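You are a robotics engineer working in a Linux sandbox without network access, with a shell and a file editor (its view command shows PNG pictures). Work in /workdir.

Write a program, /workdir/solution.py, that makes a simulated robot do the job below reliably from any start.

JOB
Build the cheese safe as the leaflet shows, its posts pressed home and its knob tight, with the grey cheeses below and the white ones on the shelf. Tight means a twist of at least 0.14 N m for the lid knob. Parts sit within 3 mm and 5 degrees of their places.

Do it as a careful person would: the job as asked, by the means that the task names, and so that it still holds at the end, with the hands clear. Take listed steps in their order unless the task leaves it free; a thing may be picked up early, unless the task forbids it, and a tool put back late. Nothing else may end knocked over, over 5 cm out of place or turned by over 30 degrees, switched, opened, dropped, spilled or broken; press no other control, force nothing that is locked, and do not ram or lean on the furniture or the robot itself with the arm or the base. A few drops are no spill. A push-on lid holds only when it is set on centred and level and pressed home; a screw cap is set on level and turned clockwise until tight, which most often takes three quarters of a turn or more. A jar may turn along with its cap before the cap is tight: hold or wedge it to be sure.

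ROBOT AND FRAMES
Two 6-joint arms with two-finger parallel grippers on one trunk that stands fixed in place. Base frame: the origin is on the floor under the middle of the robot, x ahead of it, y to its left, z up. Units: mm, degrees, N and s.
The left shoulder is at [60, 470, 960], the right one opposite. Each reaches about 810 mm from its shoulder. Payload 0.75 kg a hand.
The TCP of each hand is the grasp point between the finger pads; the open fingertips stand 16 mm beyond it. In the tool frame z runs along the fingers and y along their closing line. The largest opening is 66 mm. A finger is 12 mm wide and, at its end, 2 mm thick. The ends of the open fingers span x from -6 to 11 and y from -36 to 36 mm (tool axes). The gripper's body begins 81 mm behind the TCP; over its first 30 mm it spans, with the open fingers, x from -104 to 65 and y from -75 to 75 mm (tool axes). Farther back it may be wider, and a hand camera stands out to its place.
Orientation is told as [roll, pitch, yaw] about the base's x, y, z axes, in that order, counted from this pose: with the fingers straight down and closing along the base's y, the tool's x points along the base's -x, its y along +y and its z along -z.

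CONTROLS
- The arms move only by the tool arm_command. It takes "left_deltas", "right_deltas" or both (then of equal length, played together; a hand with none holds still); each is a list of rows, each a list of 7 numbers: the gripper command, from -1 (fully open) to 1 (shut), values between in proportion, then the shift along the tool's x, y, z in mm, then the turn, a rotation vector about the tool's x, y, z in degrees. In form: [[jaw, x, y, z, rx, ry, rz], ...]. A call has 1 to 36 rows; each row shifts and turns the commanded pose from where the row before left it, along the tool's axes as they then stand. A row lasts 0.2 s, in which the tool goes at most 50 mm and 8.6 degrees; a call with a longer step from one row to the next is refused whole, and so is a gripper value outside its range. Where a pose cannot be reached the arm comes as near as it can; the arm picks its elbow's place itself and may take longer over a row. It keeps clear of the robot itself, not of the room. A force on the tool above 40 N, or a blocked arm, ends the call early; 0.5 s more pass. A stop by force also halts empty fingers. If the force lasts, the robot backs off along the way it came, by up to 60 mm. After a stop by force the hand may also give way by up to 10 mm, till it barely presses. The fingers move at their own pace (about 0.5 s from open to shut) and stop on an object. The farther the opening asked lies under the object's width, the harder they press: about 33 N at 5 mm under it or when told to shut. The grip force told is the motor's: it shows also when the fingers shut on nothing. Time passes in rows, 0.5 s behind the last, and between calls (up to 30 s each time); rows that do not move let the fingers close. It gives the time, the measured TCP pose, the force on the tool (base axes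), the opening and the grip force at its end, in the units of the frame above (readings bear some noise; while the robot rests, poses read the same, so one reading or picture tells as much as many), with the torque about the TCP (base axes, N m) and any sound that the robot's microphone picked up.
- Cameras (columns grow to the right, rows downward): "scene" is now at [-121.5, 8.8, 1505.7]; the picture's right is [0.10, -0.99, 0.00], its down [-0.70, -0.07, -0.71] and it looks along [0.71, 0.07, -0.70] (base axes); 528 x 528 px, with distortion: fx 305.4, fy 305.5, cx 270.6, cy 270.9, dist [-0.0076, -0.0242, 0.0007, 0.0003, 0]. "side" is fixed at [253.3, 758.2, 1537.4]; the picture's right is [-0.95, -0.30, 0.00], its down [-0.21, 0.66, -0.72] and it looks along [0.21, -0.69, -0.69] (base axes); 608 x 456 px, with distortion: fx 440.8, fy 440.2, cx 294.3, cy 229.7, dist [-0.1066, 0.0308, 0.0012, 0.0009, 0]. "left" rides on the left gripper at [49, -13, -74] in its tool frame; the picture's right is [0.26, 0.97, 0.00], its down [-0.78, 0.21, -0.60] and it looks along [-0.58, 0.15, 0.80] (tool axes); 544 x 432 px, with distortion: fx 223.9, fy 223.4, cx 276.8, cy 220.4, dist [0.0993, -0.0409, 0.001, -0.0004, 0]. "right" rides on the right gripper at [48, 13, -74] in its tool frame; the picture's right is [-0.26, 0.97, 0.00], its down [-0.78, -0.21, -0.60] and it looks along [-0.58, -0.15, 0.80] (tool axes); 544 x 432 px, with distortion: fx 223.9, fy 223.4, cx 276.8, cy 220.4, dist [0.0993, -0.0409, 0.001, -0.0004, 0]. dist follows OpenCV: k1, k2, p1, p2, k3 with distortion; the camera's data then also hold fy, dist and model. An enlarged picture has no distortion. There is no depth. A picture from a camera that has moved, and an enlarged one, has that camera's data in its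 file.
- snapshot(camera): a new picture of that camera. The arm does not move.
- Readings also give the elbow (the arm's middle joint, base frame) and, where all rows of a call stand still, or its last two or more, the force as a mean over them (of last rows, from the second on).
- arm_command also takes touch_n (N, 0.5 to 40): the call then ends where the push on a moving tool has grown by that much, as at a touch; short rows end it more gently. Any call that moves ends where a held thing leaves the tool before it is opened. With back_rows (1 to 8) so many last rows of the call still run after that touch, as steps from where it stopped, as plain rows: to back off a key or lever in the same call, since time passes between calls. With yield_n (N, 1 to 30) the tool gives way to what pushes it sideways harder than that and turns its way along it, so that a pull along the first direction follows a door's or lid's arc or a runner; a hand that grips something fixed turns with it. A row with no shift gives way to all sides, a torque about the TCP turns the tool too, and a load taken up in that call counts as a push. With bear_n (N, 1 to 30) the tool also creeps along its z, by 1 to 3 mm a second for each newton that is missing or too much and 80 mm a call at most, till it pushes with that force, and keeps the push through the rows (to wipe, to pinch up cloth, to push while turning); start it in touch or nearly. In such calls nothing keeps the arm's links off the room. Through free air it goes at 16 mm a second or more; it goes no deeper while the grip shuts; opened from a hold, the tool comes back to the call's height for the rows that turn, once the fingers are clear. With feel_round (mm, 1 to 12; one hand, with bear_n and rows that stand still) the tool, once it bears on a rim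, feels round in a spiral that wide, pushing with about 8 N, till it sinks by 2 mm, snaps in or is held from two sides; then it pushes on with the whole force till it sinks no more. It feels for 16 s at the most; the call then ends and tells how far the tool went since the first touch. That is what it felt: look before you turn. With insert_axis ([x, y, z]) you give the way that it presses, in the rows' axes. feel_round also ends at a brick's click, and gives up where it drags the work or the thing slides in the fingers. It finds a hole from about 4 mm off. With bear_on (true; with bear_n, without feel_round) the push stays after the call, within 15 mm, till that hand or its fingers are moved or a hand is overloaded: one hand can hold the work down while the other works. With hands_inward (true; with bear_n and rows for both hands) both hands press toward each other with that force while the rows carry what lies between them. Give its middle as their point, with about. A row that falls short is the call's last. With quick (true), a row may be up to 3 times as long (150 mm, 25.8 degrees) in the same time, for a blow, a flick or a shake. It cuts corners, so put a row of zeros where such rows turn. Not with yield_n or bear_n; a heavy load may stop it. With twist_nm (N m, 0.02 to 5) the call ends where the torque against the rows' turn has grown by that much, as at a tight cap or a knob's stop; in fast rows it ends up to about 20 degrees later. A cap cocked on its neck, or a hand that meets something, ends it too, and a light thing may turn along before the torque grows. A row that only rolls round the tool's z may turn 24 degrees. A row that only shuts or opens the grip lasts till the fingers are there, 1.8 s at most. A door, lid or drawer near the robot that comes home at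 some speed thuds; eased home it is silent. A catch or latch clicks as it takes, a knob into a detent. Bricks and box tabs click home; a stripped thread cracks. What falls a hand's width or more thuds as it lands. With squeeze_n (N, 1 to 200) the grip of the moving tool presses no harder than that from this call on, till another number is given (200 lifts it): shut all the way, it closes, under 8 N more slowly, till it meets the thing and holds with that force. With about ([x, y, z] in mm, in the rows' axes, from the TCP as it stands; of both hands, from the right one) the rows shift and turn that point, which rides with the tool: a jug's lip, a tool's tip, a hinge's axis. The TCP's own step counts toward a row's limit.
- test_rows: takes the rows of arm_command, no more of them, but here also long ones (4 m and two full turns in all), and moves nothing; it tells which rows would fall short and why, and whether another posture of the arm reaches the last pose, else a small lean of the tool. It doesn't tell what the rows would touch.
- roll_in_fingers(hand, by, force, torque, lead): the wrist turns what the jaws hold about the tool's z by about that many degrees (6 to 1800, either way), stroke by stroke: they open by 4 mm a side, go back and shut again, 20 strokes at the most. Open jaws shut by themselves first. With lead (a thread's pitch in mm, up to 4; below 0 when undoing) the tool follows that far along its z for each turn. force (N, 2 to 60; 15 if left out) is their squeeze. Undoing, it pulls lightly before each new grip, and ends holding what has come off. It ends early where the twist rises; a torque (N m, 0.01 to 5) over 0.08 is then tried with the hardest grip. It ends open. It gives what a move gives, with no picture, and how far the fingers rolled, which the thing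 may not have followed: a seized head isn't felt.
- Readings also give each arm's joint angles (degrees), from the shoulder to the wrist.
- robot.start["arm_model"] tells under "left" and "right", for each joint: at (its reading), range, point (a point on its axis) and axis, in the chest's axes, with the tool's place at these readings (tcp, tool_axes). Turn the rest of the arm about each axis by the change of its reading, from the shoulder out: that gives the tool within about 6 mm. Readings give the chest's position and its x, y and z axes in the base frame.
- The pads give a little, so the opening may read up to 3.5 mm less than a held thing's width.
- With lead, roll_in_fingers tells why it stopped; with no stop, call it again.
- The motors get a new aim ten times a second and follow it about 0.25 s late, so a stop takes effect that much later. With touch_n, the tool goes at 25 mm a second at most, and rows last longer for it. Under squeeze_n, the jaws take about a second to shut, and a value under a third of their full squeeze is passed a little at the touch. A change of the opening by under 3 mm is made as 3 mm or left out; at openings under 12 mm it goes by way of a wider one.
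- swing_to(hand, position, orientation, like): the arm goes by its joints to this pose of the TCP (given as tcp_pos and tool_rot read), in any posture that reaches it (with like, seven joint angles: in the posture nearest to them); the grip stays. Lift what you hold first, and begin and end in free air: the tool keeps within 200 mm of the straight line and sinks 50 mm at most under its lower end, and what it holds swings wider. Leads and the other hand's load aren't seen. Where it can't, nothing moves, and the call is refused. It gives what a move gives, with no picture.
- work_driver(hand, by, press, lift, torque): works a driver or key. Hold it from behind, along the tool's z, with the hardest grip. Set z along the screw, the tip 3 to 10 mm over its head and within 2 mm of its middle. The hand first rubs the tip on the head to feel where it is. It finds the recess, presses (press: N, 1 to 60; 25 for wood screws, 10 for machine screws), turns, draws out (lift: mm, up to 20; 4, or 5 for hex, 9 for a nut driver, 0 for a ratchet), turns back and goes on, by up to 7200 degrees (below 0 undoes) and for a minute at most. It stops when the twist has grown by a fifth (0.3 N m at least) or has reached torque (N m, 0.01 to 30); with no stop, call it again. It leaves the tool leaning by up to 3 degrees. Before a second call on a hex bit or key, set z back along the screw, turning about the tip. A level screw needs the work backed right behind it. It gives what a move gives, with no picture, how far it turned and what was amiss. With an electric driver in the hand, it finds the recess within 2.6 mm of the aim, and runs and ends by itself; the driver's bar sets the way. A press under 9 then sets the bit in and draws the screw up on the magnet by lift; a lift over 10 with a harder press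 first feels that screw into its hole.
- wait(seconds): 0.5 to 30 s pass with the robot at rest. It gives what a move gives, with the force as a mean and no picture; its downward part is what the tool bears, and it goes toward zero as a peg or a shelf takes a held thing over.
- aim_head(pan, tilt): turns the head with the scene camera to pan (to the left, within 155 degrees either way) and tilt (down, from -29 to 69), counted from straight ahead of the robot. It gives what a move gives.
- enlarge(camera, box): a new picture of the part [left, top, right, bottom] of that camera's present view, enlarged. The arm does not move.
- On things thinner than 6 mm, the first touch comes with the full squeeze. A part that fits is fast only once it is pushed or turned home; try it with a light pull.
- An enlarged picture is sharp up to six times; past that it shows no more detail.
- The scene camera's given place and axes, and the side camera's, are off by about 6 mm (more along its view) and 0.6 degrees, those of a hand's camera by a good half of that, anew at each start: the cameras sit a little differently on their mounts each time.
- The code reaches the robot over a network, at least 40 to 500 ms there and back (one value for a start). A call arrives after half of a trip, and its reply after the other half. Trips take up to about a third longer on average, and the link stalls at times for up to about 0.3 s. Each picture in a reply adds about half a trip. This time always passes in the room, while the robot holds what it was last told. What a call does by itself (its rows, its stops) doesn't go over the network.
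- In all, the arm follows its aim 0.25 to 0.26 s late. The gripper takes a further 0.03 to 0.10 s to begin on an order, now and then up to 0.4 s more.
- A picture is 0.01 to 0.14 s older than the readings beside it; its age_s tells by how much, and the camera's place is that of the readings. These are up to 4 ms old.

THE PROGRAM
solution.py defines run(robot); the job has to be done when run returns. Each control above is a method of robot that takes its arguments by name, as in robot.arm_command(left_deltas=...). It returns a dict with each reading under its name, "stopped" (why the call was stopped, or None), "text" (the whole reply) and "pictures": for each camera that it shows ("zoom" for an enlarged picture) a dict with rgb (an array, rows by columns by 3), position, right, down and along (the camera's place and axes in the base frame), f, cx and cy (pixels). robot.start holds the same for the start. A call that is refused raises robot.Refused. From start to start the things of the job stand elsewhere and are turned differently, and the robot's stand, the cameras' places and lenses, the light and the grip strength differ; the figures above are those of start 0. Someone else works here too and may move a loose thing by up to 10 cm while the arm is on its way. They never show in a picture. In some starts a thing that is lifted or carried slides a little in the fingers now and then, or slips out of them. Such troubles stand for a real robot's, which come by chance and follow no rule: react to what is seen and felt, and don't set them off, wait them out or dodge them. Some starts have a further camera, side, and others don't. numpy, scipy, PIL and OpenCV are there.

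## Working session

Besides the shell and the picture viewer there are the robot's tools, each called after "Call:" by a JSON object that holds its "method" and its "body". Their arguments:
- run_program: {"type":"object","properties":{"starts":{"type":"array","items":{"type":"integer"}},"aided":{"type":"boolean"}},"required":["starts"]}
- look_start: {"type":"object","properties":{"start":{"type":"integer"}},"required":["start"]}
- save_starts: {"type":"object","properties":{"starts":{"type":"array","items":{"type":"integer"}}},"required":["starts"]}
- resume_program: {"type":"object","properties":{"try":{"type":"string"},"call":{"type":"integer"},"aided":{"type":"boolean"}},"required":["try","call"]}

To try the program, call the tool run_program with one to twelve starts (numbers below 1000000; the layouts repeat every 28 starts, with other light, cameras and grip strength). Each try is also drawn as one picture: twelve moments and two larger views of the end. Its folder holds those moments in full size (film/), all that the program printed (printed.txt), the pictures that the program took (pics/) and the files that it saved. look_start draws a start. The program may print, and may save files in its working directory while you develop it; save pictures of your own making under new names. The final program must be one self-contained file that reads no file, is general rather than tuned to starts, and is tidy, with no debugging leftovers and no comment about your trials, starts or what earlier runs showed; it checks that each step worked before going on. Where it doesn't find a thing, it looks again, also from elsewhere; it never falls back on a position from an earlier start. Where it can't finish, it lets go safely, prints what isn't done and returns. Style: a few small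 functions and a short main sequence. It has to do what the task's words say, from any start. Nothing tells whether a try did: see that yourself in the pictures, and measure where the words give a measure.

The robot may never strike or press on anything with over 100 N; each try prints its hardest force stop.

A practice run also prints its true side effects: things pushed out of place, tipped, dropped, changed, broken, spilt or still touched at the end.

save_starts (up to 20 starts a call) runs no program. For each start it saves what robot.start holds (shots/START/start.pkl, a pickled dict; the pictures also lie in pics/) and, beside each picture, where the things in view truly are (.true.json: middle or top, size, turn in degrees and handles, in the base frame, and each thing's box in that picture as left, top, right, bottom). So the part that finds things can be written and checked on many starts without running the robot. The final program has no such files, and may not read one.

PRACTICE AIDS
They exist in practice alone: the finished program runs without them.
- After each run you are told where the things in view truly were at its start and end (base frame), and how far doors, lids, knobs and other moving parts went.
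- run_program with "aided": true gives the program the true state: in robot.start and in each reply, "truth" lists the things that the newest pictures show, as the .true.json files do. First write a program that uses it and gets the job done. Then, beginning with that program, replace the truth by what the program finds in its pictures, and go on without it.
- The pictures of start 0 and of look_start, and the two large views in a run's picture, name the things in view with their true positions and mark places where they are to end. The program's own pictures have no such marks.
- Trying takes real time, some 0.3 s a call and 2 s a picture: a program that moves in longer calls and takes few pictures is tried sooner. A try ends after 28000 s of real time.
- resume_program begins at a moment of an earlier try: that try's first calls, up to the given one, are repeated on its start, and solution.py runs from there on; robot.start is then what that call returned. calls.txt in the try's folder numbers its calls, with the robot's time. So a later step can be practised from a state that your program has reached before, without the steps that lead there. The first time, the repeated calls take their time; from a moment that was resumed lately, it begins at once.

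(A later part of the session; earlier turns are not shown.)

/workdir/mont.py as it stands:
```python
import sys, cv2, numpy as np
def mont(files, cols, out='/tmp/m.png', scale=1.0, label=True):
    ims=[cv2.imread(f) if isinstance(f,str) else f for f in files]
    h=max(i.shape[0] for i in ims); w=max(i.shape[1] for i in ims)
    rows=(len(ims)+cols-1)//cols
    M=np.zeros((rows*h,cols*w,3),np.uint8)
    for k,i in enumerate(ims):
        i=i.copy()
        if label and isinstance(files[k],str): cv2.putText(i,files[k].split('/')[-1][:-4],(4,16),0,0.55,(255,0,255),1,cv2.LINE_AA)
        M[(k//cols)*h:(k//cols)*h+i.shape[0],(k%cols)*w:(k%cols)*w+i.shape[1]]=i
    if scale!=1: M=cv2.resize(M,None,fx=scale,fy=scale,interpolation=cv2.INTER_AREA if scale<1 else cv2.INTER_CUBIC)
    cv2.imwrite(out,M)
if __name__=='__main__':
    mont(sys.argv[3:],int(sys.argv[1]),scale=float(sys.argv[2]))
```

Call:
{"method": "run_program", "body": {"starts": [76,82,61,75,74,57,78,62,59,66], "aided": true}}

```text
start 76: the program ran to its end; ended at 2407 s after 1246 calls; force stops 0; side effects: none; picture: runs/024_start76/film.png
truly, at the start (base frame, mm): cheese safe base middle [560.0, 30.0, 805.0], turned -90.0 degrees; end panel middle [596.0, 250.0, 848.0], turned -90.0 degrees; long panel middle [665.0, 280.0, 848.0], turned -90.0 degrees; end panel middle [596.0, -190.0, 848.0], turned -90.0 degrees; long panel middle [665.0, -220.0, 848.0], turned -90.0 degrees; slatted shelf middle [475.0, 395.0, 805.0], turned 0.0 degrees; grey goat cheese middle [510.0, 200.0, 800.0], turned -90.0 degrees; grey goat cheese middle [352.0, 299.0, 794.0], turned 97.0 degrees; white goat cheese middle [438.0, 199.0, 800.0], turned -105.0 degrees; white goat cheese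 middle [502.0, 272.0, 800.0], turned 12.0 degrees; cheese safe lid middle [445.0, -359.0, 797.0], turned -97.0 degrees; corner post middle [405.0, 120.0, 857.0], turned 180.0 degrees; corner post middle [405.0, 60.0, 857.0], turned 180.0 degrees; corner post middle [405.0, 0.0, 857.0], turned 180.0 degrees; corner post middle [405.0, -60.0, 857.0], turned 180.0 degrees; lid knob middle [593.0, -318.0, 802.0], turned -114.0 degrees
truly, at the end (base frame, mm): cheese safe base middle [516.0, 28.0, 805.0], turned -90.0 degrees; end panel middle [517.0, 118.0, 890.0], turned 0.0 degrees; long panel middle [581.0, 27.0, 890.0], turned -90.0 degrees; end panel middle [516.0, -62.0, 890.0], turned 180.0 degrees; long panel middle [451.0, 28.0, 890.0], turned -90.0 degrees; slatted shelf middle [515.0, 29.0, 915.0], turned -91.0 degrees; grey goat cheese middle [516.0, 74.0, 842.0], turned 1.0 degrees; grey goat cheese middle [515.0, -17.0, 842.0], turned -50.0 degrees; white goat cheese middle [515.0, 74.0, 915.0], turned -96.0 degrees; white goat cheese middle [513.0, -16.0, 915.0], turned 2.0 degrees; cheese safe lid middle [516.0, 29.0, 961.0], turned -90.0 degrees; corner post middle [581.0, 123.0, 883.0], turned -90.0 degrees; corner post middle [451.0, 123.0, 883.0], turned 179.0 degrees; corner post middle [451.0, -67.0, 883.0], turned 89.0 degrees; corner post middle [581.0, -67.0, 883.0], turned 90.0 degrees; lid knob middle [525.0, -30.0, 983.0], turned 62.0 degrees
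Not done: knob (the knob is nowhere to be seen)

start 82: the program ran to its end; ended at 1610 s after 842 calls; force stops 0; side effects: none; picture: runs/024_start82/film.png
truly, at the start (base frame, mm): cheese safe base middle [560.0, 30.0, 805.0], turned -90.0 degrees; end panel middle [596.0, 250.0, 848.0], turned -90.0 degrees; long panel middle [665.0, 280.0, 848.0], turned -90.0 degrees; end panel middle [596.0, -190.0, 848.0], turned -90.0 degrees; long panel middle [665.0, -220.0, 848.0], turned -90.0 degrees; slatted shelf middle [475.0, 395.0, 805.0], turned 0.0 degrees; grey goat cheese middle [510.0, 200.0, 800.0], turned -90.0 degrees; grey goat cheese middle [351.0, 272.0, 794.0], turned 148.0 degrees; white goat cheese middle [372.0, 183.0, 800.0], turned 114.0 degrees; white goat cheese middle [520.0, 294.0, 800.0], turned 38.0 degrees; cheese safe lid middle [468.0, -265.0, 797.0], turned -90.0 degrees; corner post middle [405.0, 120.0, 857.0], turned -180.0 degrees; corner post middle [405.0, 60.0, 857.0], turned -180.0 degrees; corner post middle [405.0, 0.0, 857.0], turned -180.0 degrees; corner post middle [405.0, -60.0, 857.0], turned -180.0 degrees; lid knob middle [588.0, -332.0, 802.0], turned -3.0 degrees
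truly, at the end (base frame, mm): cheese safe base middle [526.0, 30.0, 805.0], turned -89.0 degrees; end panel middle [526.0, 120.0, 890.0], turned 1.0 degrees; long panel middle [586.0, 36.0, 985.0], turned -92.0 degrees; end panel middle [528.0, -60.0, 890.0], turned -179.0 degrees; long panel middle [665.0, -220.0, 848.0], turned -90.0 degrees; slatted shelf middle [526.0, 30.0, 915.0], turned -89.0 degrees; grey goat cheese middle [526.0, 73.0, 842.0], turned -8.0 degrees; grey goat cheese middle [528.0, -16.0, 842.0], turned 147.0 degrees; white goat cheese middle [527.0, -16.0, 915.0], turned 15.0 degrees; white goat cheese middle [527.0, 74.0, 915.0], turned 19.0 degrees; cheese safe lid middle [468.0, -265.0, 797.0], turned -90.0 degrees; corner post middle [590.0, 126.0, 883.0], turned -89.0 degrees; corner post middle [460.0, 124.0, 883.0], turned -89.0 degrees; corner post middle [463.0, -66.0, 883.0], turned 92.0 degrees; corner post middle [592.0, -64.0, 883.0], turned 91.0 degrees; lid knob middle [588.0, -332.0, 802.0], turned -3.0 degrees
Not done: long panel (the long panel is out of reach)

start 61: the program ran to its end; ended at 2089 s after 1281 calls; force stops 0; side effects: none; picture: runs/024_start61/film.png
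truly, at the start (base frame, mm): cheese safe base middle [560.0, 30.0, 805.0], turned -90.0 degrees; end panel middle [596.0, 250.0, 848.0], turned -90.0 degrees; long panel middle [665.0, 280.0, 848.0], turned -90.0 degrees; end panel middle [596.0, -190.0, 848.0], turned -90.0 degrees; long panel middle [665.0, -220.0, 848.0], turned -90.0 degrees; slatted shelf middle [475.0, 395.0, 805.0], turned 0.0 degrees; grey goat cheese middle [472.0, 206.0, 800.0], turned 69.0 degrees; grey goat cheese middle [422.0, 285.0, 800.0], turned -90.0 degrees; white goat cheese middle [349.0, 258.0, 794.0], turned -11.0 degrees; white goat cheese middle [539.0, 291.0, 800.0], turned -170.0 degrees; cheese safe lid middle [468.0, -265.0, 797.0], turned -90.0 degrees; corner post middle [405.0, 120.0, 857.0], turned -180.0 degrees; corner post middle [405.0, 60.0, 857.0], turned -180.0 degrees; corner post middle [405.0, 0.0, 857.0], turned -180.0 degrees; corner post middle [405.0, -60.0, 857.0], turned -180.0 degrees; lid knob middle [615.0, -319.0, 802.0], turned 61.0 degrees
truly, at the end (base frame, mm): cheese safe base middle [517.0, 30.0, 805.0], turned -90.0 degrees; end panel middle [517.0, 120.0, 890.0], turned 0.0 degrees; long panel middle [452.0, 30.0, 890.0], turned -90.0 degrees; end panel middle [519.0, -61.0, 890.0], turned -180.0 degrees; long panel middle [582.0, 30.0, 890.0], turned -90.0 degrees; slatted shelf middle [517.0, 30.0, 915.0], turned -90.0 degrees; grey goat cheese middle [518.0, 75.0, 842.0], turned 120.0 degrees; grey goat cheese middle [519.0, -15.0, 842.0], turned 160.0 degrees; white goat cheese middle [516.0, -15.0, 915.0], turned -118.0 degrees; white goat cheese middle [516.0, 75.0, 915.0], turned 162.0 degrees; cheese safe lid middle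 [517.0, 29.0, 961.0], turned -91.0 degrees; corner post middle [582.0, 125.0, 883.0], turned -90.0 degrees; corner post middle [452.0, 124.0, 883.0], turned -89.0 degrees; corner post middle [453.0, -66.0, 883.0], turned 90.0 degrees; corner post middle [583.0, -65.0, 883.0], turned 90.0 degrees; lid knob middle [517.0, 29.0, 983.0], turned 38.0 degrees

start 75: the program ran to its end; ended at 2741 s after 1476 calls; force stops 0; side effects: none; picture: runs/024_start75/film.png
truly, at the start (base frame, mm): cheese safe base middle [560.0, 130.0, 805.0], turned -90.0 degrees; end panel middle [596.0, 350.0, 848.0], turned -90.0 degrees; long panel middle [665.0, 380.0, 848.0], turned -90.0 degrees; end panel middle [596.0, -90.0, 848.0], turned -90.0 degrees; long panel middle [665.0, -120.0, 848.0], turned -90.0 degrees; slatted shelf middle [475.0, 495.0, 805.0], turned 0.0 degrees; grey goat cheese middle [510.0, 300.0, 800.0], turned -90.0 degrees; grey goat cheese middle [384.0, 390.0, 800.0], turned 61.0 degrees; white goat cheese middle [376.0, 317.0, 800.0], turned -95.0 degrees; white goat cheese middle [510.0, 385.0, 800.0], turned -90.0 degrees; cheese safe lid middle [452.0, -109.0, 797.0], turned -180.0 degrees; corner post middle [405.0, 220.0, 857.0], turned 180.0 degrees; corner post middle [405.0, 160.0, 857.0], turned 180.0 degrees; corner post middle [405.0, 100.0, 857.0], turned 180.0 degrees; corner post middle [405.0, 40.0, 857.0], turned 180.0 degrees; lid knob middle [602.0, -222.0, 802.0], turned 162.0 degrees
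truly, at the end (base frame, mm): cheese safe base middle [529.0, 128.0, 805.0], turned -93.0 degrees; end panel middle [534.0, 218.0, 890.0], turned -3.0 degrees; long panel middle [594.0, 124.0, 890.0], turned -93.0 degrees; end panel middle [524.0, 37.0, 890.0], turned 177.0 degrees; long panel middle [464.0, 131.0, 890.0], turned -93.0 degrees; slatted shelf middle [529.0, 128.0, 915.0], turned 87.0 degrees; grey goat cheese middle [532.0, 175.0, 842.0], turned 60.0 degrees; grey goat cheese middle [527.0, 82.0, 842.0], turned 67.0 degrees; white goat cheese middle [528.0, 83.0, 915.0], turned -39.0 degrees; white goat cheese middle [531.0, 173.0, 915.0], turned 57.0 degrees; cheese safe lid middle [530.0, 126.0, 961.0], turned -93.0 degrees; corner post middle [599.0, 219.0, 883.0], turned -93.0 degrees; corner post middle [588.0, 29.0, 883.0], turned -92.0 degrees; corner post middle [469.0, 226.0, 883.0], turned 177.0 degrees; corner post middle [459.0, 37.0, 883.0], turned -93.0 degrees; lid knob middle [530.0, 126.0, 983.0], turned 120.0 degrees

start 74: the program ran to its end; ended at 1960 s after 1101 calls; force stops 0; side effects: none; picture: runs/024_start74/film.png
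truly, at the start (base frame, mm): cheese safe base middle [560.0, 130.0, 805.0], turned -90.0 degrees; end panel middle [596.0, 350.0, 848.0], turned -90.0 degrees; long panel middle [665.0, 380.0, 848.0], turned -90.0 degrees; end panel middle [596.0, -90.0, 848.0], turned -90.0 degrees; long panel middle [665.0, -120.0, 848.0], turned -90.0 degrees; slatted shelf middle [475.0, 495.0, 805.0], turned 0.0 degrees; grey goat cheese middle [510.0, 300.0, 800.0], turned -90.0 degrees; grey goat cheese middle [381.0, 382.0, 800.0], turned 127.0 degrees; white goat cheese middle [422.0, 300.0, 800.0], turned -90.0 degrees; white goat cheese middle [526.0, 376.0, 800.0], turned 90.0 degrees; cheese safe lid middle [465.0, -271.0, 797.0], turned -91.0 degrees; corner post middle [405.0, 220.0, 857.0], turned 180.0 degrees; corner post middle [405.0, 160.0, 857.0], turned 180.0 degrees; corner post middle [405.0, 100.0, 857.0], turned 180.0 degrees; corner post middle [405.0, 40.0, 857.0], turned 180.0 degrees; lid knob middle [503.0, -109.0, 802.0], turned -173.0 degrees
truly, at the end (base frame, mm): cheese safe base middle [518.0, 127.0, 805.0], turned -90.0 degrees; end panel middle [518.0, 217.0, 890.0], turned 0.0 degrees; long panel middle [583.0, 127.0, 890.0], turned -90.0 degrees; end panel middle [518.0, 36.0, 890.0], turned 180.0 degrees; long panel middle [706.0, -114.0, 797.0], turned -90.0 degrees; slatted shelf middle [518.0, 125.0, 915.0], turned 90.0 degrees; grey goat cheese middle [517.0, 172.0, 842.0], turned 60.0 degrees; grey goat cheese middle [518.0, 81.0, 842.0], turned 138.0 degrees; white goat cheese middle [519.0, 80.0, 915.0], turned -48.0 degrees; white goat cheese middle [517.0, 170.0, 915.0], turned 120.0 degrees; cheese safe lid middle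 [465.0, -271.0, 797.0], turned -91.0 degrees; corner post middle [584.0, 221.0, 883.0], turned -90.0 degrees; corner post middle [583.0, 31.0, 883.0], turned -88.0 degrees; corner post middle [454.0, 222.0, 883.0], turned 180.0 degrees; corner post middle [453.0, 32.0, 883.0], turned 179.0 degrees; lid knob middle [503.0, -109.0, 802.0], turned -173.0 degrees
Not done: long panel (the long panel is nowhere to be seen)

start 57: the program ran to its end; ended at 2354 s after 1134 calls; force stops 0; side effects: none; picture: runs/024_start57/film.png
truly, at the start (base frame, mm): cheese safe base middle [560.0, 130.0, 805.0], turned -90.0 degrees; end panel middle [596.0, 350.0, 848.0], turned -90.0 degrees; long panel middle [665.0, 380.0, 848.0], turned -90.0 degrees; end panel middle [596.0, -90.0, 848.0], turned -90.0 degrees; long panel middle [665.0, -120.0, 848.0], turned -90.0 degrees; slatted shelf middle [475.0, 495.0, 805.0], turned 0.0 degrees; grey goat cheese middle [510.0, 300.0, 800.0], turned -90.0 degrees; grey goat cheese middle [387.0, 379.0, 800.0], turned 71.0 degrees; white goat cheese middle [411.0, 282.0, 800.0], turned -90.0 degrees; white goat cheese middle [510.0, 385.0, 800.0], turned -90.0 degrees; cheese safe lid middle [468.0, -165.0, 797.0], turned -90.0 degrees; corner post middle [405.0, 220.0, 857.0], turned 180.0 degrees; corner post middle [405.0, 160.0, 857.0], turned 180.0 degrees; corner post middle [405.0, 100.0, 857.0], turned 180.0 degrees; corner post middle [405.0, 40.0, 857.0], turned 180.0 degrees; lid knob middle [620.0, -292.0, 802.0], turned 72.0 degrees
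truly, at the end (base frame, mm): cheese safe base middle [515.0, 130.0, 805.0], turned -92.0 degrees; end panel middle [520.0, 220.0, 890.0], turned -2.0 degrees; long panel middle [580.0, 127.0, 890.0], turned -92.0 degrees; end panel middle [512.0, 39.0, 890.0], turned 178.0 degrees; long panel middle [450.0, 132.0, 890.0], turned -92.0 degrees; slatted shelf middle [515.0, 130.0, 915.0], turned 88.0 degrees; grey goat cheese middle [518.0, 175.0, 842.0], turned 61.0 degrees; grey goat cheese middle [515.0, 84.0, 842.0], turned 78.0 degrees; white goat cheese middle [514.0, 84.0, 915.0], turned -47.0 degrees; white goat cheese middle [517.0, 176.0, 915.0], turned -7.0 degrees; cheese safe lid middle [482.0, 94.0, 968.0], turned -90.0 degrees; corner post middle [584.0, 222.0, 883.0], turned -92.0 degrees; corner post middle [576.0, 32.0, 883.0], turned -91.0 degrees; corner post middle [454.0, 227.0, 883.0], turned 178.0 degrees; corner post middle [447.0, 37.0, 883.0], turned 177.0 degrees; lid knob middle [606.0, -295.0, 802.0], turned 71.0 degrees
Not done: lid (the lid is not where it was)

start 78: the program ran to its end; ended at 2049 s after 1037 calls; force stops 0; side effects: none; picture: runs/024_start78/film.png
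truly, at the start (base frame, mm): cheese safe base middle [560.0, -70.0, 805.0], turned -90.0 degrees; end panel middle [596.0, 150.0, 848.0], turned -90.0 degrees; long panel middle [665.0, 180.0, 848.0], turned -90.0 degrees; end panel middle [596.0, -290.0, 848.0], turned -90.0 degrees; long panel middle [665.0, -320.0, 848.0], turned -90.0 degrees; slatted shelf middle [475.0, 295.0, 805.0], turned 0.0 degrees; grey goat cheese middle [510.0, 100.0, 800.0], turned -90.0 degrees; grey goat cheese middle [373.0, 168.0, 800.0], turned 168.0 degrees; white goat cheese middle [422.0, 100.0, 800.0], turned -90.0 degrees; white goat cheese middle [516.0, 205.0, 800.0], turned -84.0 degrees; cheese safe lid middle [431.0, -407.0, 797.0], turned 85.0 degrees; corner post middle [405.0, 20.0, 857.0], turned 180.0 degrees; corner post middle [405.0, -40.0, 857.0], turned 180.0 degrees; corner post middle [405.0, -100.0, 857.0], turned 180.0 degrees; corner post middle [405.0, -160.0, 857.0], turned 180.0 degrees; lid knob middle [571.0, -417.0, 802.0], turned -69.0 degrees
truly, at the end (base frame, mm): cheese safe base middle [526.0, -72.0, 805.0], turned -88.0 degrees; end panel middle [524.0, 18.0, 890.0], turned 2.0 degrees; long panel middle [665.0, 180.0, 848.0], turned -90.0 degrees; end panel middle [529.0, -162.0, 890.0], turned -178.0 degrees; long panel middle [621.0, -10.0, 869.0], turned 162.0 degrees; slatted shelf middle [525.0, -73.0, 915.0], turned -88.0 degrees; grey goat cheese middle [527.0, -27.0, 842.0], turned 41.0 degrees; grey goat cheese middle [529.0, -116.0, 842.0], turned 90.0 degrees; white goat cheese middle [528.0, -117.0, 915.0], turned -60.0 degrees; white goat cheese middle [524.0, -28.0, 915.0], turned 37.0 degrees; cheese safe lid middle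 [431.0, -407.0, 797.0], turned 85.0 degrees; corner post middle [588.0, 25.0, 883.0], turned -88.0 degrees; corner post middle [458.0, 21.0, 883.0], turned -178.0 degrees; corner post middle [464.0, -169.0, 883.0], turned 92.0 degrees; corner post middle [594.0, -165.0, 883.0], turned 92.0 degrees; lid knob middle [571.0, -417.0, 802.0], turned -69.0 degrees
Not done: long panel (the long panel is out of reach)

start 62: the program ran to its end; ended at 2599 s after 1325 calls; force stops 0; side effects: none; picture: runs/024_start62/film.png
truly, at the start (base frame, mm): cheese safe base middle [560.0, -20.0, 805.0], turned -90.0 degrees; end panel middle [596.0, 200.0, 848.0], turned -90.0 degrees; long panel middle [665.0, 230.0, 848.0], turned -90.0 degrees; end panel middle [596.0, -240.0, 848.0], turned -90.0 degrees; long panel middle [665.0, -270.0, 848.0], turned -90.0 degrees; slatted shelf middle [475.0, 345.0, 805.0], turned 0.0 degrees; grey goat cheese middle [510.0, 150.0, 800.0], turned -90.0 degrees; grey goat cheese middle [443.0, 237.0, 800.0], turned -90.0 degrees; white goat cheese middle [412.0, 133.0, 800.0], turned 126.0 degrees; white goat cheese middle [510.0, 235.0, 800.0], turned -90.0 degrees; cheese safe lid middle [459.0, -396.0, 797.0], turned -100.0 degrees; corner post middle [405.0, 70.0, 857.0], turned 180.0 degrees; corner post middle [405.0, 10.0, 857.0], turned 180.0 degrees; corner post middle [405.0, -50.0, 857.0], turned 180.0 degrees; corner post middle [405.0, -110.0, 857.0], turned 180.0 degrees; lid knob middle [595.0, -448.0, 802.0], turned 90.0 degrees
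truly, at the end (base frame, mm): cheese safe base middle [518.0, -21.0, 805.0], turned -91.0 degrees; end panel middle [519.0, 70.0, 890.0], turned -1.0 degrees; long panel middle [453.0, -21.0, 890.0], turned -91.0 degrees; end panel middle [517.0, -112.0, 890.0], turned 179.0 degrees; long panel middle [582.0, -21.0, 890.0], turned -91.0 degrees; slatted shelf middle [517.0, -19.0, 915.0], turned -91.0 degrees; grey goat cheese middle [520.0, 23.0, 842.0], turned 49.0 degrees; grey goat cheese middle [518.0, -66.0, 842.0], turned -140.0 degrees; white goat cheese middle [516.0, -65.0, 915.0], turned 145.0 degrees; white goat cheese middle [517.0, 25.0, 915.0], turned -68.0 degrees; cheese safe lid middle [516.0, -21.0, 961.0], turned -92.0 degrees; corner post middle [584.0, 73.0, 883.0], turned -90.0 degrees; corner post middle [454.0, 75.0, 883.0], turned -91.0 degrees; corner post middle [451.0, -115.0, 883.0], turned 89.0 degrees; corner post middle [581.0, -117.0, 883.0], turned 89.0 degrees; lid knob middle [516.0, -21.0, 983.0], turned -157.0 degrees

start 59: the program ran to its end; ended at 2494 s after 1496 calls; force stops 0; side effects: none; picture: runs/024_start59/film.png
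truly, at the start (base frame, mm): cheese safe base middle [560.0, 30.0, 805.0], turned -90.0 degrees; end panel middle [596.0, 250.0, 848.0], turned -90.0 degrees; long panel middle [665.0, 280.0, 848.0], turned -90.0 degrees; end panel middle [596.0, -190.0, 848.0], turned -90.0 degrees; long panel middle [665.0, -220.0, 848.0], turned -90.0 degrees; slatted shelf middle [475.0, 395.0, 805.0], turned 0.0 degrees; grey goat cheese middle [510.0, 200.0, 800.0], turned -90.0 degrees; grey goat cheese middle [422.0, 302.0, 800.0], turned -94.0 degrees; white goat cheese middle [418.0, 236.0, 800.0], turned -176.0 degrees; white goat cheese middle [510.0, 285.0, 800.0], turned -90.0 degrees; cheese safe lid middle [461.0, -328.0, 797.0], turned -87.0 degrees; corner post middle [405.0, 120.0, 857.0], turned 180.0 degrees; corner post middle [405.0, 60.0, 857.0], turned 180.0 degrees; corner post middle [405.0, 0.0, 857.0], turned 180.0 degrees; corner post middle [405.0, -60.0, 857.0], turned 180.0 degrees; lid knob middle [605.0, -345.0, 802.0], turned 180.0 degrees
truly, at the end (base frame, mm): cheese safe base middle [523.0, 38.0, 805.0], turned -90.0 degrees; end panel middle [523.0, 129.0, 890.0], turned 0.0 degrees; long panel middle [588.0, 38.0, 890.0], turned -90.0 degrees; end panel middle [524.0, -52.0, 890.0], turned -180.0 degrees; long panel middle [458.0, 38.0, 890.0], turned -90.0 degrees; slatted shelf middle [523.0, 37.0, 915.0], turned 90.0 degrees; grey goat cheese middle [522.0, 83.0, 842.0], turned 2.0 degrees; grey goat cheese middle [521.0, -7.0, 842.0], turned -135.0 degrees; white goat cheese middle [524.0, -9.0, 915.0], turned 77.0 degrees; white goat cheese middle [523.0, 81.0, 915.0], turned -104.0 degrees; cheese safe lid middle [524.0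, 38.0, 961.0], turned -91.0 degrees; corner post middle [588.0, 134.0, 883.0], turned -89.0 degrees; corner post middle [458.0, 133.0, 883.0], turned -90.0 degrees; corner post middle [459.0, -57.0, 883.0], turned 89.0 degrees; corner post middle [589.0, -56.0, 883.0], turned 90.0 degrees; lid knob middle [524.0, 38.0, 983.0], turned 154.0 degrees

start 66: the program ran to its end; ended at 2201 s after 1222 calls; force stops 0; side effects: none; picture: runs/024_start66/film.png
truly, at the start (base frame, mm): cheese safe base middle [560.0, 30.0, 805.0], turned -90.0 degrees; end panel middle [596.0, 250.0, 848.0], turned -90.0 degrees; long panel middle [665.0, 280.0, 848.0], turned -90.0 degrees; end panel middle [596.0, -190.0, 848.0], turned -90.0 degrees; long panel middle [665.0, -220.0, 848.0], turned -90.0 degrees; slatted shelf middle [475.0, 395.0, 805.0], turned 0.0 degrees; grey goat cheese middle [510.0, 200.0, 800.0], turned -90.0 degrees; grey goat cheese middle [422.0, 285.0, 800.0], turned -90.0 degrees; white goat cheese middle [422.0, 200.0, 800.0], turned -90.0 degrees; white goat cheese middle [510.0, 285.0, 800.0], turned -90.0 degrees; cheese safe lid middle [445.0, -262.0, 797.0], turned 76.0 degrees; corner post middle [405.0, 120.0, 857.0], turned 180.0 degrees; corner post middle [405.0, 60.0, 857.0], turned 180.0 degrees; corner post middle [405.0, 0.0, 857.0], turned 180.0 degrees; corner post middle [405.0, -60.0, 857.0], turned 180.0 degrees; lid knob middle [594.0, -285.0, 802.0], turned -132.0 degrees
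truly, at the end (base frame, mm): cheese safe base middle [503.0, 41.0, 805.0], turned -90.0 degrees; end panel middle [503.0, 131.0, 890.0], turned 0.0 degrees; long panel middle [568.0, 40.0, 890.0], turned -90.0 degrees; end panel middle [503.0, -50.0, 890.0], turned 180.0 degrees; long panel middle [438.0, 40.0, 890.0], turned -90.0 degrees; slatted shelf middle [502.0, 40.0, 915.0], turned -90.0 degrees; grey goat cheese middle [502.0, 85.0, 842.0], turned 82.0 degrees; grey goat cheese middle [504.0, -4.0, 842.0], turned 180.0 degrees; white goat cheese middle [503.0, 85.0, 915.0], turned -49.0 degrees; white goat cheese middle [502.0, -4.0, 915.0], turned -100.0 degrees; cheese safe lid middle [501.0, 42.0, 961.0], turned 90.0 degrees; corner post middle [568.0, 136.0, 883.0], turned -91.0 degrees; corner post middle [438.0, 136.0, 883.0], turned 179.0 degrees; corner post middle [437.0, -54.0, 883.0], turned 90.0 degrees; corner post middle [567.0, -54.0, 883.0], turned 90.0 degrees; lid knob middle [501.0, 42.0, 983.0], turned -77.0 degrees
```

```bash
cd /workdir; cat dev/lg.sh; for s in 76 82 61 75 74 57 78 62 59 66; do echo "== $s"; grep -h "TROUBLE\|GAVE\|CRASH\|^.\{11\} STEP" runs/024_start$s/log.txt | awk '/STEP/{st=$4; next} {print st": "$0}' | sed 's/; the commanded pose is now the measured one//; s/<_run_code.*//; s/ \+/ /g' | cut -c1-130 | head -14; done
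```

```text
#!/bin/bash
# lg.sh run from to [grep -v pattern]
awk -v a=$2 -v b=$3 '$1>=a && $1<=b' /workdir/runs/$1/log.txt | sed -e 's/\[ */[/g; s/ *\]/]/g; s/  */ /g; s/np.float64//g' | cut -d' ' -f2,4- | egrep -v "${4:-XXXX}" | cut -c1-${W:-200}
== 76
16: 967 1592.7 TROUBLE the knob is not where it was @ miss<look<leave<mount
16: 1002 1706.9 TROUBLE the knob is nowhere to be seen @ relocate<recover
16: 1032 1794.8 TROUBLE the knob is nowhere to be seen @ relocate<recover
16: 1062 1883.6 TROUBLE the knob is nowhere to be seen @ relocate<recover
16: 1092 1970.4 TROUBLE the knob is nowhere to be seen @ relocate<recover
16: 1122 2058.1 TROUBLE the knob is nowhere to be seen @ relocate<recover
16: 1152 2145.0 TROUBLE the knob is nowhere to be seen @ relocate<recover
16: 1182 2232.0 TROUBLE the knob is nowhere to be seen @ relocate<recover
16: 1212 2319.2 TROUBLE the knob is nowhere to be seen @ relocate<recover
16: 1242 2405.4 TROUBLE the knob is nowhere to be seen @ relocate<recover
16: 1242 2405.4 GAVE UP knob
== 82
13: 799 1512.9 TROUBLE the long panel has slid too far in the fingers @ adapt<put_in<mount
13: 801 1515.4 TROUBLE the long panel has slid too far in the fingers @ adapt<put_in<mount
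13: 803 1517.7 TROUBLE the long panel has slid too far in the fingers @ adapt<put_in<put_back<recover
13: 805 1520.0 TROUBLE the long panel has slid too far in the fingers @ adapt<put_in<put_back<recover
13: 807 1522.4 TROUBLE the long panel has slid too far in the fingers @ adapt<put_in<put_back<recover
13: 822 1556.1 TROUBLE the long panel is out of reach @ miss<choose<mount
13: 826 1556.1 TROUBLE the long panel is out of reach @ miss<choose<mount
13: 830 1556.1 TROUBLE the long panel is out of reach @ miss<choose<mount
13: 834 1556.1 TROUBLE the long panel is out of reach @ miss<choose<mount
13: 838 1556.1 TROUBLE the long panel is out of reach @ miss<choose<mount
13: 838 1556.1 GAVE UP long panel
== 61
10: 585 976.2 TROUBLE the shelf is not where it was @ miss<look<grasp<take<mount
14: 861 1455.0 TROUBLE the long panel is not where it was @ miss<grasp<take<mount
== 75
12: 836 1572.8 TROUBLE the white cheese is not where it was @ miss<look<grasp<take<mount
13: 908 1728.2 TROUBLE the long panel is not where it was @ miss<grasp<take<mount
14: 993 1884.1 TROUBLE the long panel is not where it was @ miss<grasp<take<mount
== 74
3: 178 339.9 TROUBLE the post is not seen in the hand @ look<take<mount
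14: 930 1447.8 TROUBLE stopped in row 9 (right hand): the arm was blocked @ drive<travel<put_in<mount
14: 936 1454.3 TROUBLE stopped in row 8 (right hand): the arm was blocked @ drive<travel<put_in<mount
14: 941 1459.7 TROUBLE the long panel has slid too far in the fingers @ adapt<put_in<put_back<recover
14: 943 1461.4 TROUBLE the long panel has slid too far in the fingers @ adapt<put_in<put_back<recover
14: 945 1463.2 TROUBLE the long panel has slid too far in the fingers @ adapt<put_in<put_back<recover
14: 983 1583.4 TROUBLE the long panel is nowhere to be seen @ relocate<recover
14: 1013 1681.7 TROUBLE the long panel is nowhere to be seen @ relocate<recover
14: 1043 1780.3 TROUBLE the long panel is nowhere to be seen @ relocate<recover
14: 1064 1845.2 TROUBLE the long panel is out of reach @ miss<choose<mount
14: 1097 1959.0 TROUBLE the long panel is nowhere to be seen @ relocate<recover
14: 1097 1959.0 GAVE UP long panel
== 57
12: 674 1314.8 TROUBLE stopped in row 5 (left hand): the held thing left the tool @ drive<glide<hoist<take<mount
12: 690 1353.3 TROUBLE the white cheese is not where it was @ miss<look<grasp<take<mount
13: 771 1518.8 TROUBLE the long panel is not where it was @ miss<grasp<take<mount
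13: 788 1558.0 TROUBLE the long panel is not where it was @ miss<grasp<take<mount
14: 883 1736.6 TROUBLE the long panel is not where it was @ miss<grasp<take<mount
14: 909 1793.0 TROUBLE stopped in row 10 (right hand): the arm was blocked @ drive<travel<put_in<mount
14: 915 1801.9 TROUBLE stopped in row 8 (right hand): the arm was blocked @ drive<travel<put_in<mount
14: 926 1823.9 TROUBLE the long panel has slid too far in the fingers @ adapt<put_in<put_back<recover
14: 935 1836.7 TROUBLE the long panel has slid too far in the fingers @ adapt<put_in<put_back<recover
14: 937 1842.1 TROUBLE the long panel has slid too far in the fingers @ adapt<put_in<put_back<recover
15: 1057 2081.3 TROUBLE the lid has slid too far in the fingers @ adapt<put_in<mount
15: 1059 2087.1 TROUBLE the lid has slid too far in the fingers @ adapt<put_in<mount
15: 1061 2089.4 TROUBLE the lid has slid too far in the fingers @ adapt<put_in<put_back<recover
15: 1063 2091.8 TROUBLE the lid has slid too far in the fingers @ adapt<put_in<put_back<recover
== 78
10: 661 1232.0 TROUBLE the shelf is not where it was @ miss<look<grasp<take<mount
13: 974 1869.6 TROUBLE the long panel has slid too far in the fingers @ adapt<put_in<mount
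13: 976 1875.4 TROUBLE the long panel has slid too far in the fingers @ adapt<put_in<mount
13: 978 1877.8 TROUBLE the long panel has slid too far in the fingers @ adapt<put_in<put_back<recover
13: 980 1880.2 TROUBLE the long panel has slid too far in the fingers @ adapt<put_in<put_back<recover
13: 982 1882.5 TROUBLE the long panel has slid too far in the fingers @ adapt<put_in<put_back<recover
13: 1014 1984.9 TROUBLE the long panel is out of reach @ miss<choose<mount
13: 1021 2004.5 TROUBLE the long panel is out of reach @ miss<choose<mount
13: 1025 2004.5 TROUBLE the long panel is out of reach @ miss<choose<mount
13: 1029 2004.5 TROUBLE the long panel is out of reach @ miss<choose<mount
13: 1033 2004.5 TROUBLE the long panel is out of reach @ miss<choose<mount
13: 1033 2004.5 GAVE UP long panel
== 62
== 59
16: 1220 2066.4 TROUBLE the knob does not go in @ put_in<mount
== 66
7: 323 651.5 TROUBLE the grey cheese is not where it was @ miss<grasp<take<mount
```

```bash
cd /workdir; grep -h "PLAN long" runs/024_start*/log.txt | sed 's/ \+/ /g' | cut -c1-130 | head -40; W=190 dev/lg.sh 024_start82 765 800 'fit .*base:|fit .*post'
```

```text
 758 1474.7 PLAN long panel left final cost 11.2 grip [ 0. 57.56 119.9 ] tilt 60 roll 180 head -78 -91 spare 20 57 slide 20
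 779 1530.1 PLAN long panel left final cost 12.3 grip [ 0. 54.56 125.1 ] tilt 60 roll 0 head -78 -91 spare 20 56 slide 20
 796 1569.1 PLAN long panel left final cost 12.6 grip [ 0. 32.56 119.9 ] tilt 60 roll 180 head -82 -91 spare 13 52 slide 20
 868 1692.0 PLAN long panel right final cost 10.8 grip [ -0. -57.56 119.9 ] tilt 60 roll 180 head 78 89 spare 21 59 slide 20
 892 1752.4 PLAN long panel right final cost 10.4 grip [ -0. -82.56 119.9 ] tilt 60 roll 180 head 81 89 spare 17 76 slide 30
 951 1872.9 PLAN long panel right final cost 8.7 grip [ -0. -82.6 118.58] tilt 70 roll 180 head 87 89 spare 32 90 slide 30
 805 1424.7 PLAN long panel left final cost 11.2 grip [ 0. 82.6 118.58] tilt 70 roll 180 head -82 -88 spare 20 57 slide 30
 880 1542.4 PLAN long panel right final cost 8.8 grip [ -0. -57.56 119.9 ] tilt 60 roll 180 head 82 92 spare 22 113 slide 20
 771 1309.7 PLAN long panel right final cost 11.6 grip [ -0. -82.41 117.26] tilt 80 roll 180 head 81 90 spare 33 43 slide 30
 848 1414.3 PLAN long panel left final cost 8.9 grip [ 0. 7.29 121.2 ] tilt 50 roll 180 head -79 -90 spare 22 106 slide 0
 869 1465.2 PLAN long panel left final cost 8.8 grip [ 0. 7.56 119.9 ] tilt 60 roll 180 head -82 -90 spare 19 124 slide 10
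 859 1735.8 PLAN long panel right final cost 11.3 grip [ -0. -82.6 118.58] tilt 70 roll 180 head 82 89 spare 21 51 slide 30
 940 1878.9 PLAN long panel left final cost 8.9 grip [ 0. 57.56 119.9 ] tilt 60 roll 180 head -82 -91 spare 21 124 slide 20
 707 1347.2 PLAN long panel left final cost 11.8 grip [ 0. 82.6 118.58] tilt 70 roll 180 head -79 -90 spare 28 52 slide 30
 783 1482.6 PLAN long panel right final cost 8.2 grip [ -0. -7.29 121.2 ] tilt 50 roll 180 head 82 90 spare 13 75 slide 0
 815 1279.7 PLAN long panel left final cost 10.5 grip [ 0. 7.56 119.9 ] tilt 60 roll 180 head -81 -90 spare 17 51 slide 10
 908 1409.8 PLAN long panel right final cost 11.9 grip [ -0. -82.6 118.58] tilt 70 roll 180 head 79 90 spare 24 86 slide 30
 896 1682.9 PLAN long panel left final cost 11.0 grip [ 0. 57.56 119.9 ] tilt 60 roll 180 head -78 -91 spare 21 57 slide 20
 916 1739.3 PLAN long panel left final cost 11.2 grip [ 0. 32.56 119.9 ] tilt 60 roll 180 head -81 -91 spare 17 52 slide 20
 980 1850.8 PLAN long panel right final cost 11.1 grip [ -0. -57.56 119.9 ] tilt 60 roll 180 head 78 89 spare 20 57 slide 20
1002 1901.5 PLAN long panel right final cost 11.0 grip [ -0. -82.6 118.58] tilt 70 roll 180 head 82 89 spare 19 88 slide 30
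 674 1154.1 PLAN long panel left final cost 10.3 grip [ 0. 82.6 118.58] tilt 70 roll 180 head -82 -90 spare 27 58 slide 30
 733 1249.0 PLAN long panel right final cost 8.1 grip [ -0. -7.29 121.2 ] tilt 50 roll 180 head 82 90 spare 13 80 slide 0
 908 1740.5 PLAN long panel right final cost 11.4 grip [ -0. -57.6 118.58] tilt 70 roll 180 head 82 91 spare 22 49 slide 30
 739 1398.2 PLAN long panel left final cost 10.6 grip [ 0. 82.6 118.58] tilt 70 roll 180 head -82 -88 spare 24 58 slide 30
765 move l 1 at [586.7 117.8 1078.2] err [0.38 -0.75 -0.46] [-0.03 -0.08 0.24] F [0. -0.8 0.] op 5.0 
766 move l 1 at [586.1 117.9 1077.9] err [-0.19 -0.68 -0.72] [0.35 0.16 -0.13] F [-5.5 1.2 -0.4] op 5.0 
769 fit ['l221', 's1703', 'r501'] long :531/0.88 | | chi 1
770 move l 1 at [585.2 118.3 1081.3] err [-1.07 -0.42 2.67] [-0.26 -0.25 -0.2] F [4.1 -1.8 -0.4] op 5.0 
771 move l 1 at [586.2 118.7 1076.3] err [-0.11 -0.01 -2.4] [0.02 0.31 -0.04] F [-2.6 0.5 -0.7] op 5.0 
772 move l 1 at [587.4 118.9 1079.] err [1.06 0.21 0.31] [0.31 0.03 0.13] F [0.3 0.1 -2.4] op 5.0 
773 move l 1 at [587. 119.3 1081.5] err [0.67 0.61 2.79] [0.17 -0.26 -0.] F [5.1 -0.8 0.5] op 5.0 
776 fit ['l221', 's1703', 'r499'] long :531/0.88 | | chi 0
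776 REL None () [1.23 -0.49 136.78 0.07 -0.39 0.19]
776 TRUE in base [65. -1.3 202.] tilt 0 yaw 0.0 | believed [65.8 -0.6 200.8] | base [525.0, 31.0, 805.0] -88.0 [524.6 35.1 825.5]
776 > sink
777 move l 3 at [588.4 120. 1069.5] err [2.08 1.36 1.69] [-0.37 -0.24 0.38] F [-1.4 0.3 1.3] op 5.0 {'free': False}
780 fit ['l221', 's1721', 'r522'] long :529/0.88 | | chi 0
780 REL True (np.int64(123),) [2.9 -0.86 125.83 -0.54 -0.4 0.33]
780 TRUE in base [66. -1.3 191.] tilt 1 yaw 0.0 | believed [67.5 -0.3 189.8] | base [525.0, 31.0, 805.0] -88.0 [524.6 34.8 825.4]
781 > sink
782 move l 3 at [591.4 123.6 1062.2] err [4.95 5.05 7.62] [-0.92 -0.32 1.01] F [0.4 3.2 4.2] op 5.3 {'free': False}
785 fit ['l221', 's1740', 'r544'] long :533/0.90 | long (6.0,2.6) | chi 6
786 move l 13 at [593.5 125.3 1057.2] err [5.98 8.33 2.33] [-0.53 0.18 1.19] F [-0.6 4.4 3.7] op 5.9 {'push': (0, 0, -2), 'free': False}
789 fit ['l221', 's1742', 'r542'] long :534/0.88 | long (11.3,4.7) | chi 12
790 move l 13 at [592.3 123.5 1059.4] err [3.68 7.5 4.32] [-0.22 -0.15 0.67] F [4.1 0.8 2.3] op 5.9 {'push': (0, 0, -2), 'free': False}
793 fit ['l221', 's1743', 'r542'] long :539/0.89 | long (10.5,4.5) | chi 7
794 move l 13 at [589.3 115.3 1054.1] err [0.06 0.4 -1.74] [0.35 0.13 -0.09] F [4.8 -2.8 0.1] op 5.6 {'push': (0, 0, -2), 'free': False}
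797 fit ['l221', 's1745', 'r542'] long :554/0.91 | long (20.6,9.0) | chi 40
797 REL False (np.int64(110),) [5.85 -16.36 119.53 -8.04 -3.59 -0.5]
797 TRUE in base [66.9 -8.2 184.] tilt 9 yaw -1.0 | believed [66.9 -7.4 182.8] | base [526.0, 30.0, 805.0] -89.0 [526.1 33.7 825.3]
798 move l 3 at [589.3 115.9 1076.2] err [0.79 1.63 -2.42] [0.25 0.33 0.15] F [-4.8 0.8 -1.3] op 5.3 {'push': (0, 0, 0), 'free': False}
799 TROUBLE the long panel has slid too far in the fingers @ adapt<put_in<mount
800 > withdraw
```

```bash
cd /workdir; W=190 dev/lg.sh 024_start74 908 942 'fit .*base:|fit .*post'; echo; W=190 dev/lg.sh 024_start57 876 910 'fit .*base:|fit .*post'
```

```text
908 LEFT long panel [-0.5 0.85 -0.46 0.12 0.08 -0.11] sits True
908 TRUE in base [65. 0. 64.] tilt 0 yaw 0.0 | believed [64.6 0.7 63.5] | base [518.0, 127.0, 805.0] -90.0 [521.5 131.8 824.8]
908 STATE offs [-1.47 -0.19 0.62 1.52 -0.54 -0.1] [0.25 0.41 -0.68 0.27 -1.18 -1.36] cam [4.26 0.53 3.18 -0.37 0.26 -0.23] [-2.03 -3.59 2.49 0.06 -0.18 0.02] eye [0.06 5.67 7.73 -0.26 -0.27 
908 CHECKPOINT 13 call 908
908 STEP 14 long panel
908 > choose
908 PLAN long panel right final cost 11.9 grip [-0. -82.6 118.58] tilt 70 roll 180 head 79 90 spare 24 86 slide 30
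909 sync l told jump [0.01 -0.94 -1.67 0.07 -0.07 0.23]
911 move l 22 at [411.2 689.8 1135.6] err [0.59 0.67 0.5] [-0.29 0.08 0.27] F [3.7 1.5 1.9] op 16.4 
911 > grasp
912 sync r told jump [0. 0. 0. 0. 0. 0.]
913 move r 15 at [663.2 -244. 920.1] err [0.54 -1.34 1.98] [-0.18 -0.05 -0.12] F [-4.9 0. -0.1] op 27.0 
915 move r 3 at [668.4 -219.5 908.8] err [1.47 0.26 -0.84] [0.04 0.01 -0.24] F [-4.6 -0.5 -0.1] op 27.0 
917 move r 2 at [670.8 -195.3 902.8] err [-0.75 1.46 1.67] [0.19 0.04 0.07] F [-5.6 0.5 0.9] op 27.0 
918 move r 1 at [671.5 -195.6 901.2] err [-0.05 1.16 0.08] [-0.08 -0.16 0.12] F [-5.1 -0.3 0.9] op 27.0 
921 move r 3 at [667.7 -195. 916.4] err [-3.26 0.6 -15.05] [-1.14 0.16 0.42] F [2. 2.1 -6.5] op 7.2 {'push': (0, 0, 0), 'free': False}
922 move r 2 at [668. -193.3 919.7] err [-2.98 2.31 -11.82] [-0.6 0.26 0.38] F [2.7 1.8 -7.] op 7.2 {'push': (0, 0, 4), 'free': False}
923 move r 2 at [667.9 -187.4 929.6] err [-3.05 8.17 -1.89] [0.41 -0.3 0.74] F [4.1 2.2 -7.8] op 6.8 {'push': (0, 0, 8), 'free': False}
926 fit ['r221', 's1762'] long :298/0.95 | long (20.7,10.9) | chi 53
926 > put_in
927 sync r told jump [0.23 0.39 -0.77 0.23 0.31 -0.17]
928 TEXT arm_command stopped in row 9 (right hand): the arm was blocked; the commanded pose is now the measured one ['stops so far: 1', 'stopped in row 9 (right hand): the arm was blocked; t
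929 TEXT swing_to None ['stops so far: 1'] None
929 sync r rest jump [0.02 0.09 0.02 0.09 -0.01 -0.04]
930 TEXT swing_to None ['stops so far: 1'] None
930 sync l rest jump [1.21 0.21 -0.13 -0. 0.3 0.01]
930 TROUBLE stopped in row 9 (right hand): the arm was blocked; the commanded pose is now the measured one @ drive<travel<put_in<mount
931 TEXT arm_command None ['stops so far: 1'] None
931 > withdraw
931 > withdraw
932 TEXT arm_command None ['stops so far: 1'] None
932 move r 1 at [658.8 -180.7 936.3] err [0.13 -0.13 -0.2] [0.11 -0.5 -0.12] F [7.3 0.2 -0.2] op 7.2 {'push': (0, 0, 0), 'free': False}
932 > put_in
933 TEXT swing_to None ['stops so far: 1'] None
933 sync r told jump [0.09 -0.01 -0.04 0. 0. -0.]
934 TEXT arm_command stopped in row 8 (right hand): the arm was blocked; the commanded pose is now the measured one ['stops so far: 2', 'stopped in row 8 (right hand): the arm was blocked; t
935 TEXT swing_to None ['stops so far: 2'] None
935 sync r rest jump [0.15 0.29 -0.03 -0.13 0.04 -0.16]
936 TEXT swing_to None ['stops so far: 2'] None
936 sync l rest jump [0.66 -0. 0.02 -0. 0.2 0.01]
936 TROUBLE stopped in row 8 (right hand): the arm was blocked; the commanded pose is now the measured one @ drive<travel<put_in<mount
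937 TEXT arm_command None ['stops so far: 2'] None
937 > withdraw
937 > withdraw
938 TEXT arm_command None ['stops so far: 2'] None
938 move r 2 at [648.2 -176.2 939.1] err [-0.33 2.15 -14.43] [-1.26 -0.14 0.16] F [4.4 2.2 -8.3] op 8.7 {'push': (0, 0, 0), 'free': False}
939 TEXT arm_command None ['stops so far: 2'] None
939 move r 2 at [648.5 -174.9 940.] err [0.06 3.45 -13.51] [-1.27 -0.18 0.07] F [5.1 4. -11.6] op 8.5 {'push': (0, 0, 4), 'free': False}
940 TEXT arm_command None ['stops so far: 2'] None
940 move r 2 at [646.9 -171.5 942.9] err [-1.58 6.89 -10.6] [-0.51 0.01 0.36] F [7.2 4.6 -12.4] op 8.6 {'push': (0, 0, 8), 'free': False}
941 TEXT arm_command None ['stops so far: 2'] None
941 move r 2 at [650.1 -174.8 979.5] err [1.63 3.54 25.98] [2.23 -1.92 -0.31] F [-0.1 -0.3 -0.8] op 5.3 {'push': (0, 0, 12), 'free': False}
941 > put_back
941 > put_in
941 TROUBLE the long panel has slid too far in the fingers @ adapt<put_in<put_back<recover
942 TEXT arm_command None ['stops so far: 2'] None
942 > withdraw
942 > withdraw

876 move r 3 at [663.3 -197.6 919.3] err [2.05 1.22 2.85] [0.13 -0.22 -0.24] F [-4.1 -0.6 0.] op 27.5 
878 move r 3 at [666.3 -176.9 906.6] err [0.57 0.64 2.62] [0.26 -0.28 0.12] F [-5.9 -1.8 1.1] op 27.5 
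879 move r 1 at [667.1 -177.2 906.1] err [1.42 0.33 2.18] [0.11 -0.44 -0.21] F [4.5 0.2 -0.5] op 27.5 
880 move r 1 at [664.5 -177.2 903.2] err [-1.22 0.33 -0.7] [0.09 0.15 0.07] F [3.3 1.1 0.8] op 27.5 
881 move r 1 at [664.1 -177. 903.4] err [-1.56 0.53 -0.58] [0.08 0.4 0.18] F [-5. -1.7 0.1] op 27.5 
883 TROUBLE the long panel is not where it was @ miss<grasp<take<mount
883 > withdraw
883 > withdraw
885 move r 5 at [657.7 -206.5 947.5] err [-0.58 -0.1 -0.51] [0.11 0.06 0.13] F [3.6 0.6 -0.5] op 19.8 {'free': False}
886 sync r told jump [-0.35 -0.6 -0.13 0.2 -0.28 0.04]
888 move r 27 at [410.3 -689.1 1136.8] err [-0.35 0.04 1.62] [-0.01 0.07 0.03] F [2. -0.9 1.] op 19.8 
892 > find
892 FOUND long panel (array([666., -119., 784.]), 0, 0) [[587.0, 129.0, 890.0], [665.0, -120.0, 848.0]]
892 fit ['s898'] long :139/0.83 | | chi 0
892 > choose
892 PLAN long panel right final cost 10.4 grip [-0. -82.56 119.9] tilt 60 roll 180 head 81 89 spare 17 76 slide 30
892 > grasp
893 sync r told jump [1.41 -0.91 0.2 0.16 0.12 -0.1]
894 move r 28 at [656.8 -243.1 932.9] err [-1.41 1.63 4.01] [-0.01 -0.38 0.15] F [-5.6 0.1 0.5] op 25.7 
896 move r 3 at [662.3 -223.8 918.1] err [-0.06 -0.5 1.66] [0.24 -0.24 0.19] F [-5.6 -0.3 0.] op 25.7 
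898 move r 3 at [663.3 -202. 904.2] err [-1.77 -0.14 0.24] [0.1 0. 0.08] F [-6.1 0.7 -0.3] op 25.7 
899 move r 1 at [664.1 -201.7 904.2] err [-0.98 0.2 0.19] [0.11 -0.05 0.07] F [-6.7 -1.4 -0.1] op 25.7 
902 move r 3 at [663.5 -199.2 937.] err [-0.63 2.27 0.4] [-0.42 -0.07 -0.1] F [1.3 0.5 -1.2] op 7.5 {'push': (0, 0, 0), 'free': False}
905 fit ['s1764'] lid:8/1.00 knob:18/0.83 | knob(0.1,0.4) | chi 1
905 fit ['r221', 's1764'] long :361/0.37 | long (6.4,3.0) | chi 13
905 fit ['r221', 's1764'] long :305/0.93 | long (23.0,10.6) | chi 6
905 > put_in
906 sync r told jump [1.63 0.36 0.52 -0.17 0.06 -0.15]
907 TEXT arm_command stopped in row 10 (right hand): the arm was blocked; the commanded pose is now the measured one ['stops so far: 1', 'stopped in row 10 (right hand): the arm was blocked;
908 TEXT swing_to None ['stops so far: 1'] None
908 sync r rest jump [-0.16 0.22 -0.05 0.04 0.14 0.12]
909 TEXT swing_to None ['stops so far: 1'] None
909 sync l rest jump [0.15 0.1 -0.07 0. -0. -0.]
909 TROUBLE stopped in row 10 (right hand): the arm was blocked; the commanded pose is now the measured one @ drive<travel<put_in<mount
910 TEXT arm_command None ['stops so far: 1'] None
910 > withdraw
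910 > withdraw
```

```bash
cd /workdir; ls runs/024_start74/ov | awk -F. '$1>=914 && $1<=945'; python3 mont.py 3 0.45 runs/024_start74/ov/0919.jpg runs/024_start74/ov/0925.jpg runs/024_start74/ov/0926.jpg runs/024_start57/ov/0900.jpg runs/024_start57/ov/0904.jpg runs/024_start57/ov/0905.jpg
```

```text
0914.jpg
0916.jpg
0919.jpg
0925.jpg
0926.jpg
```

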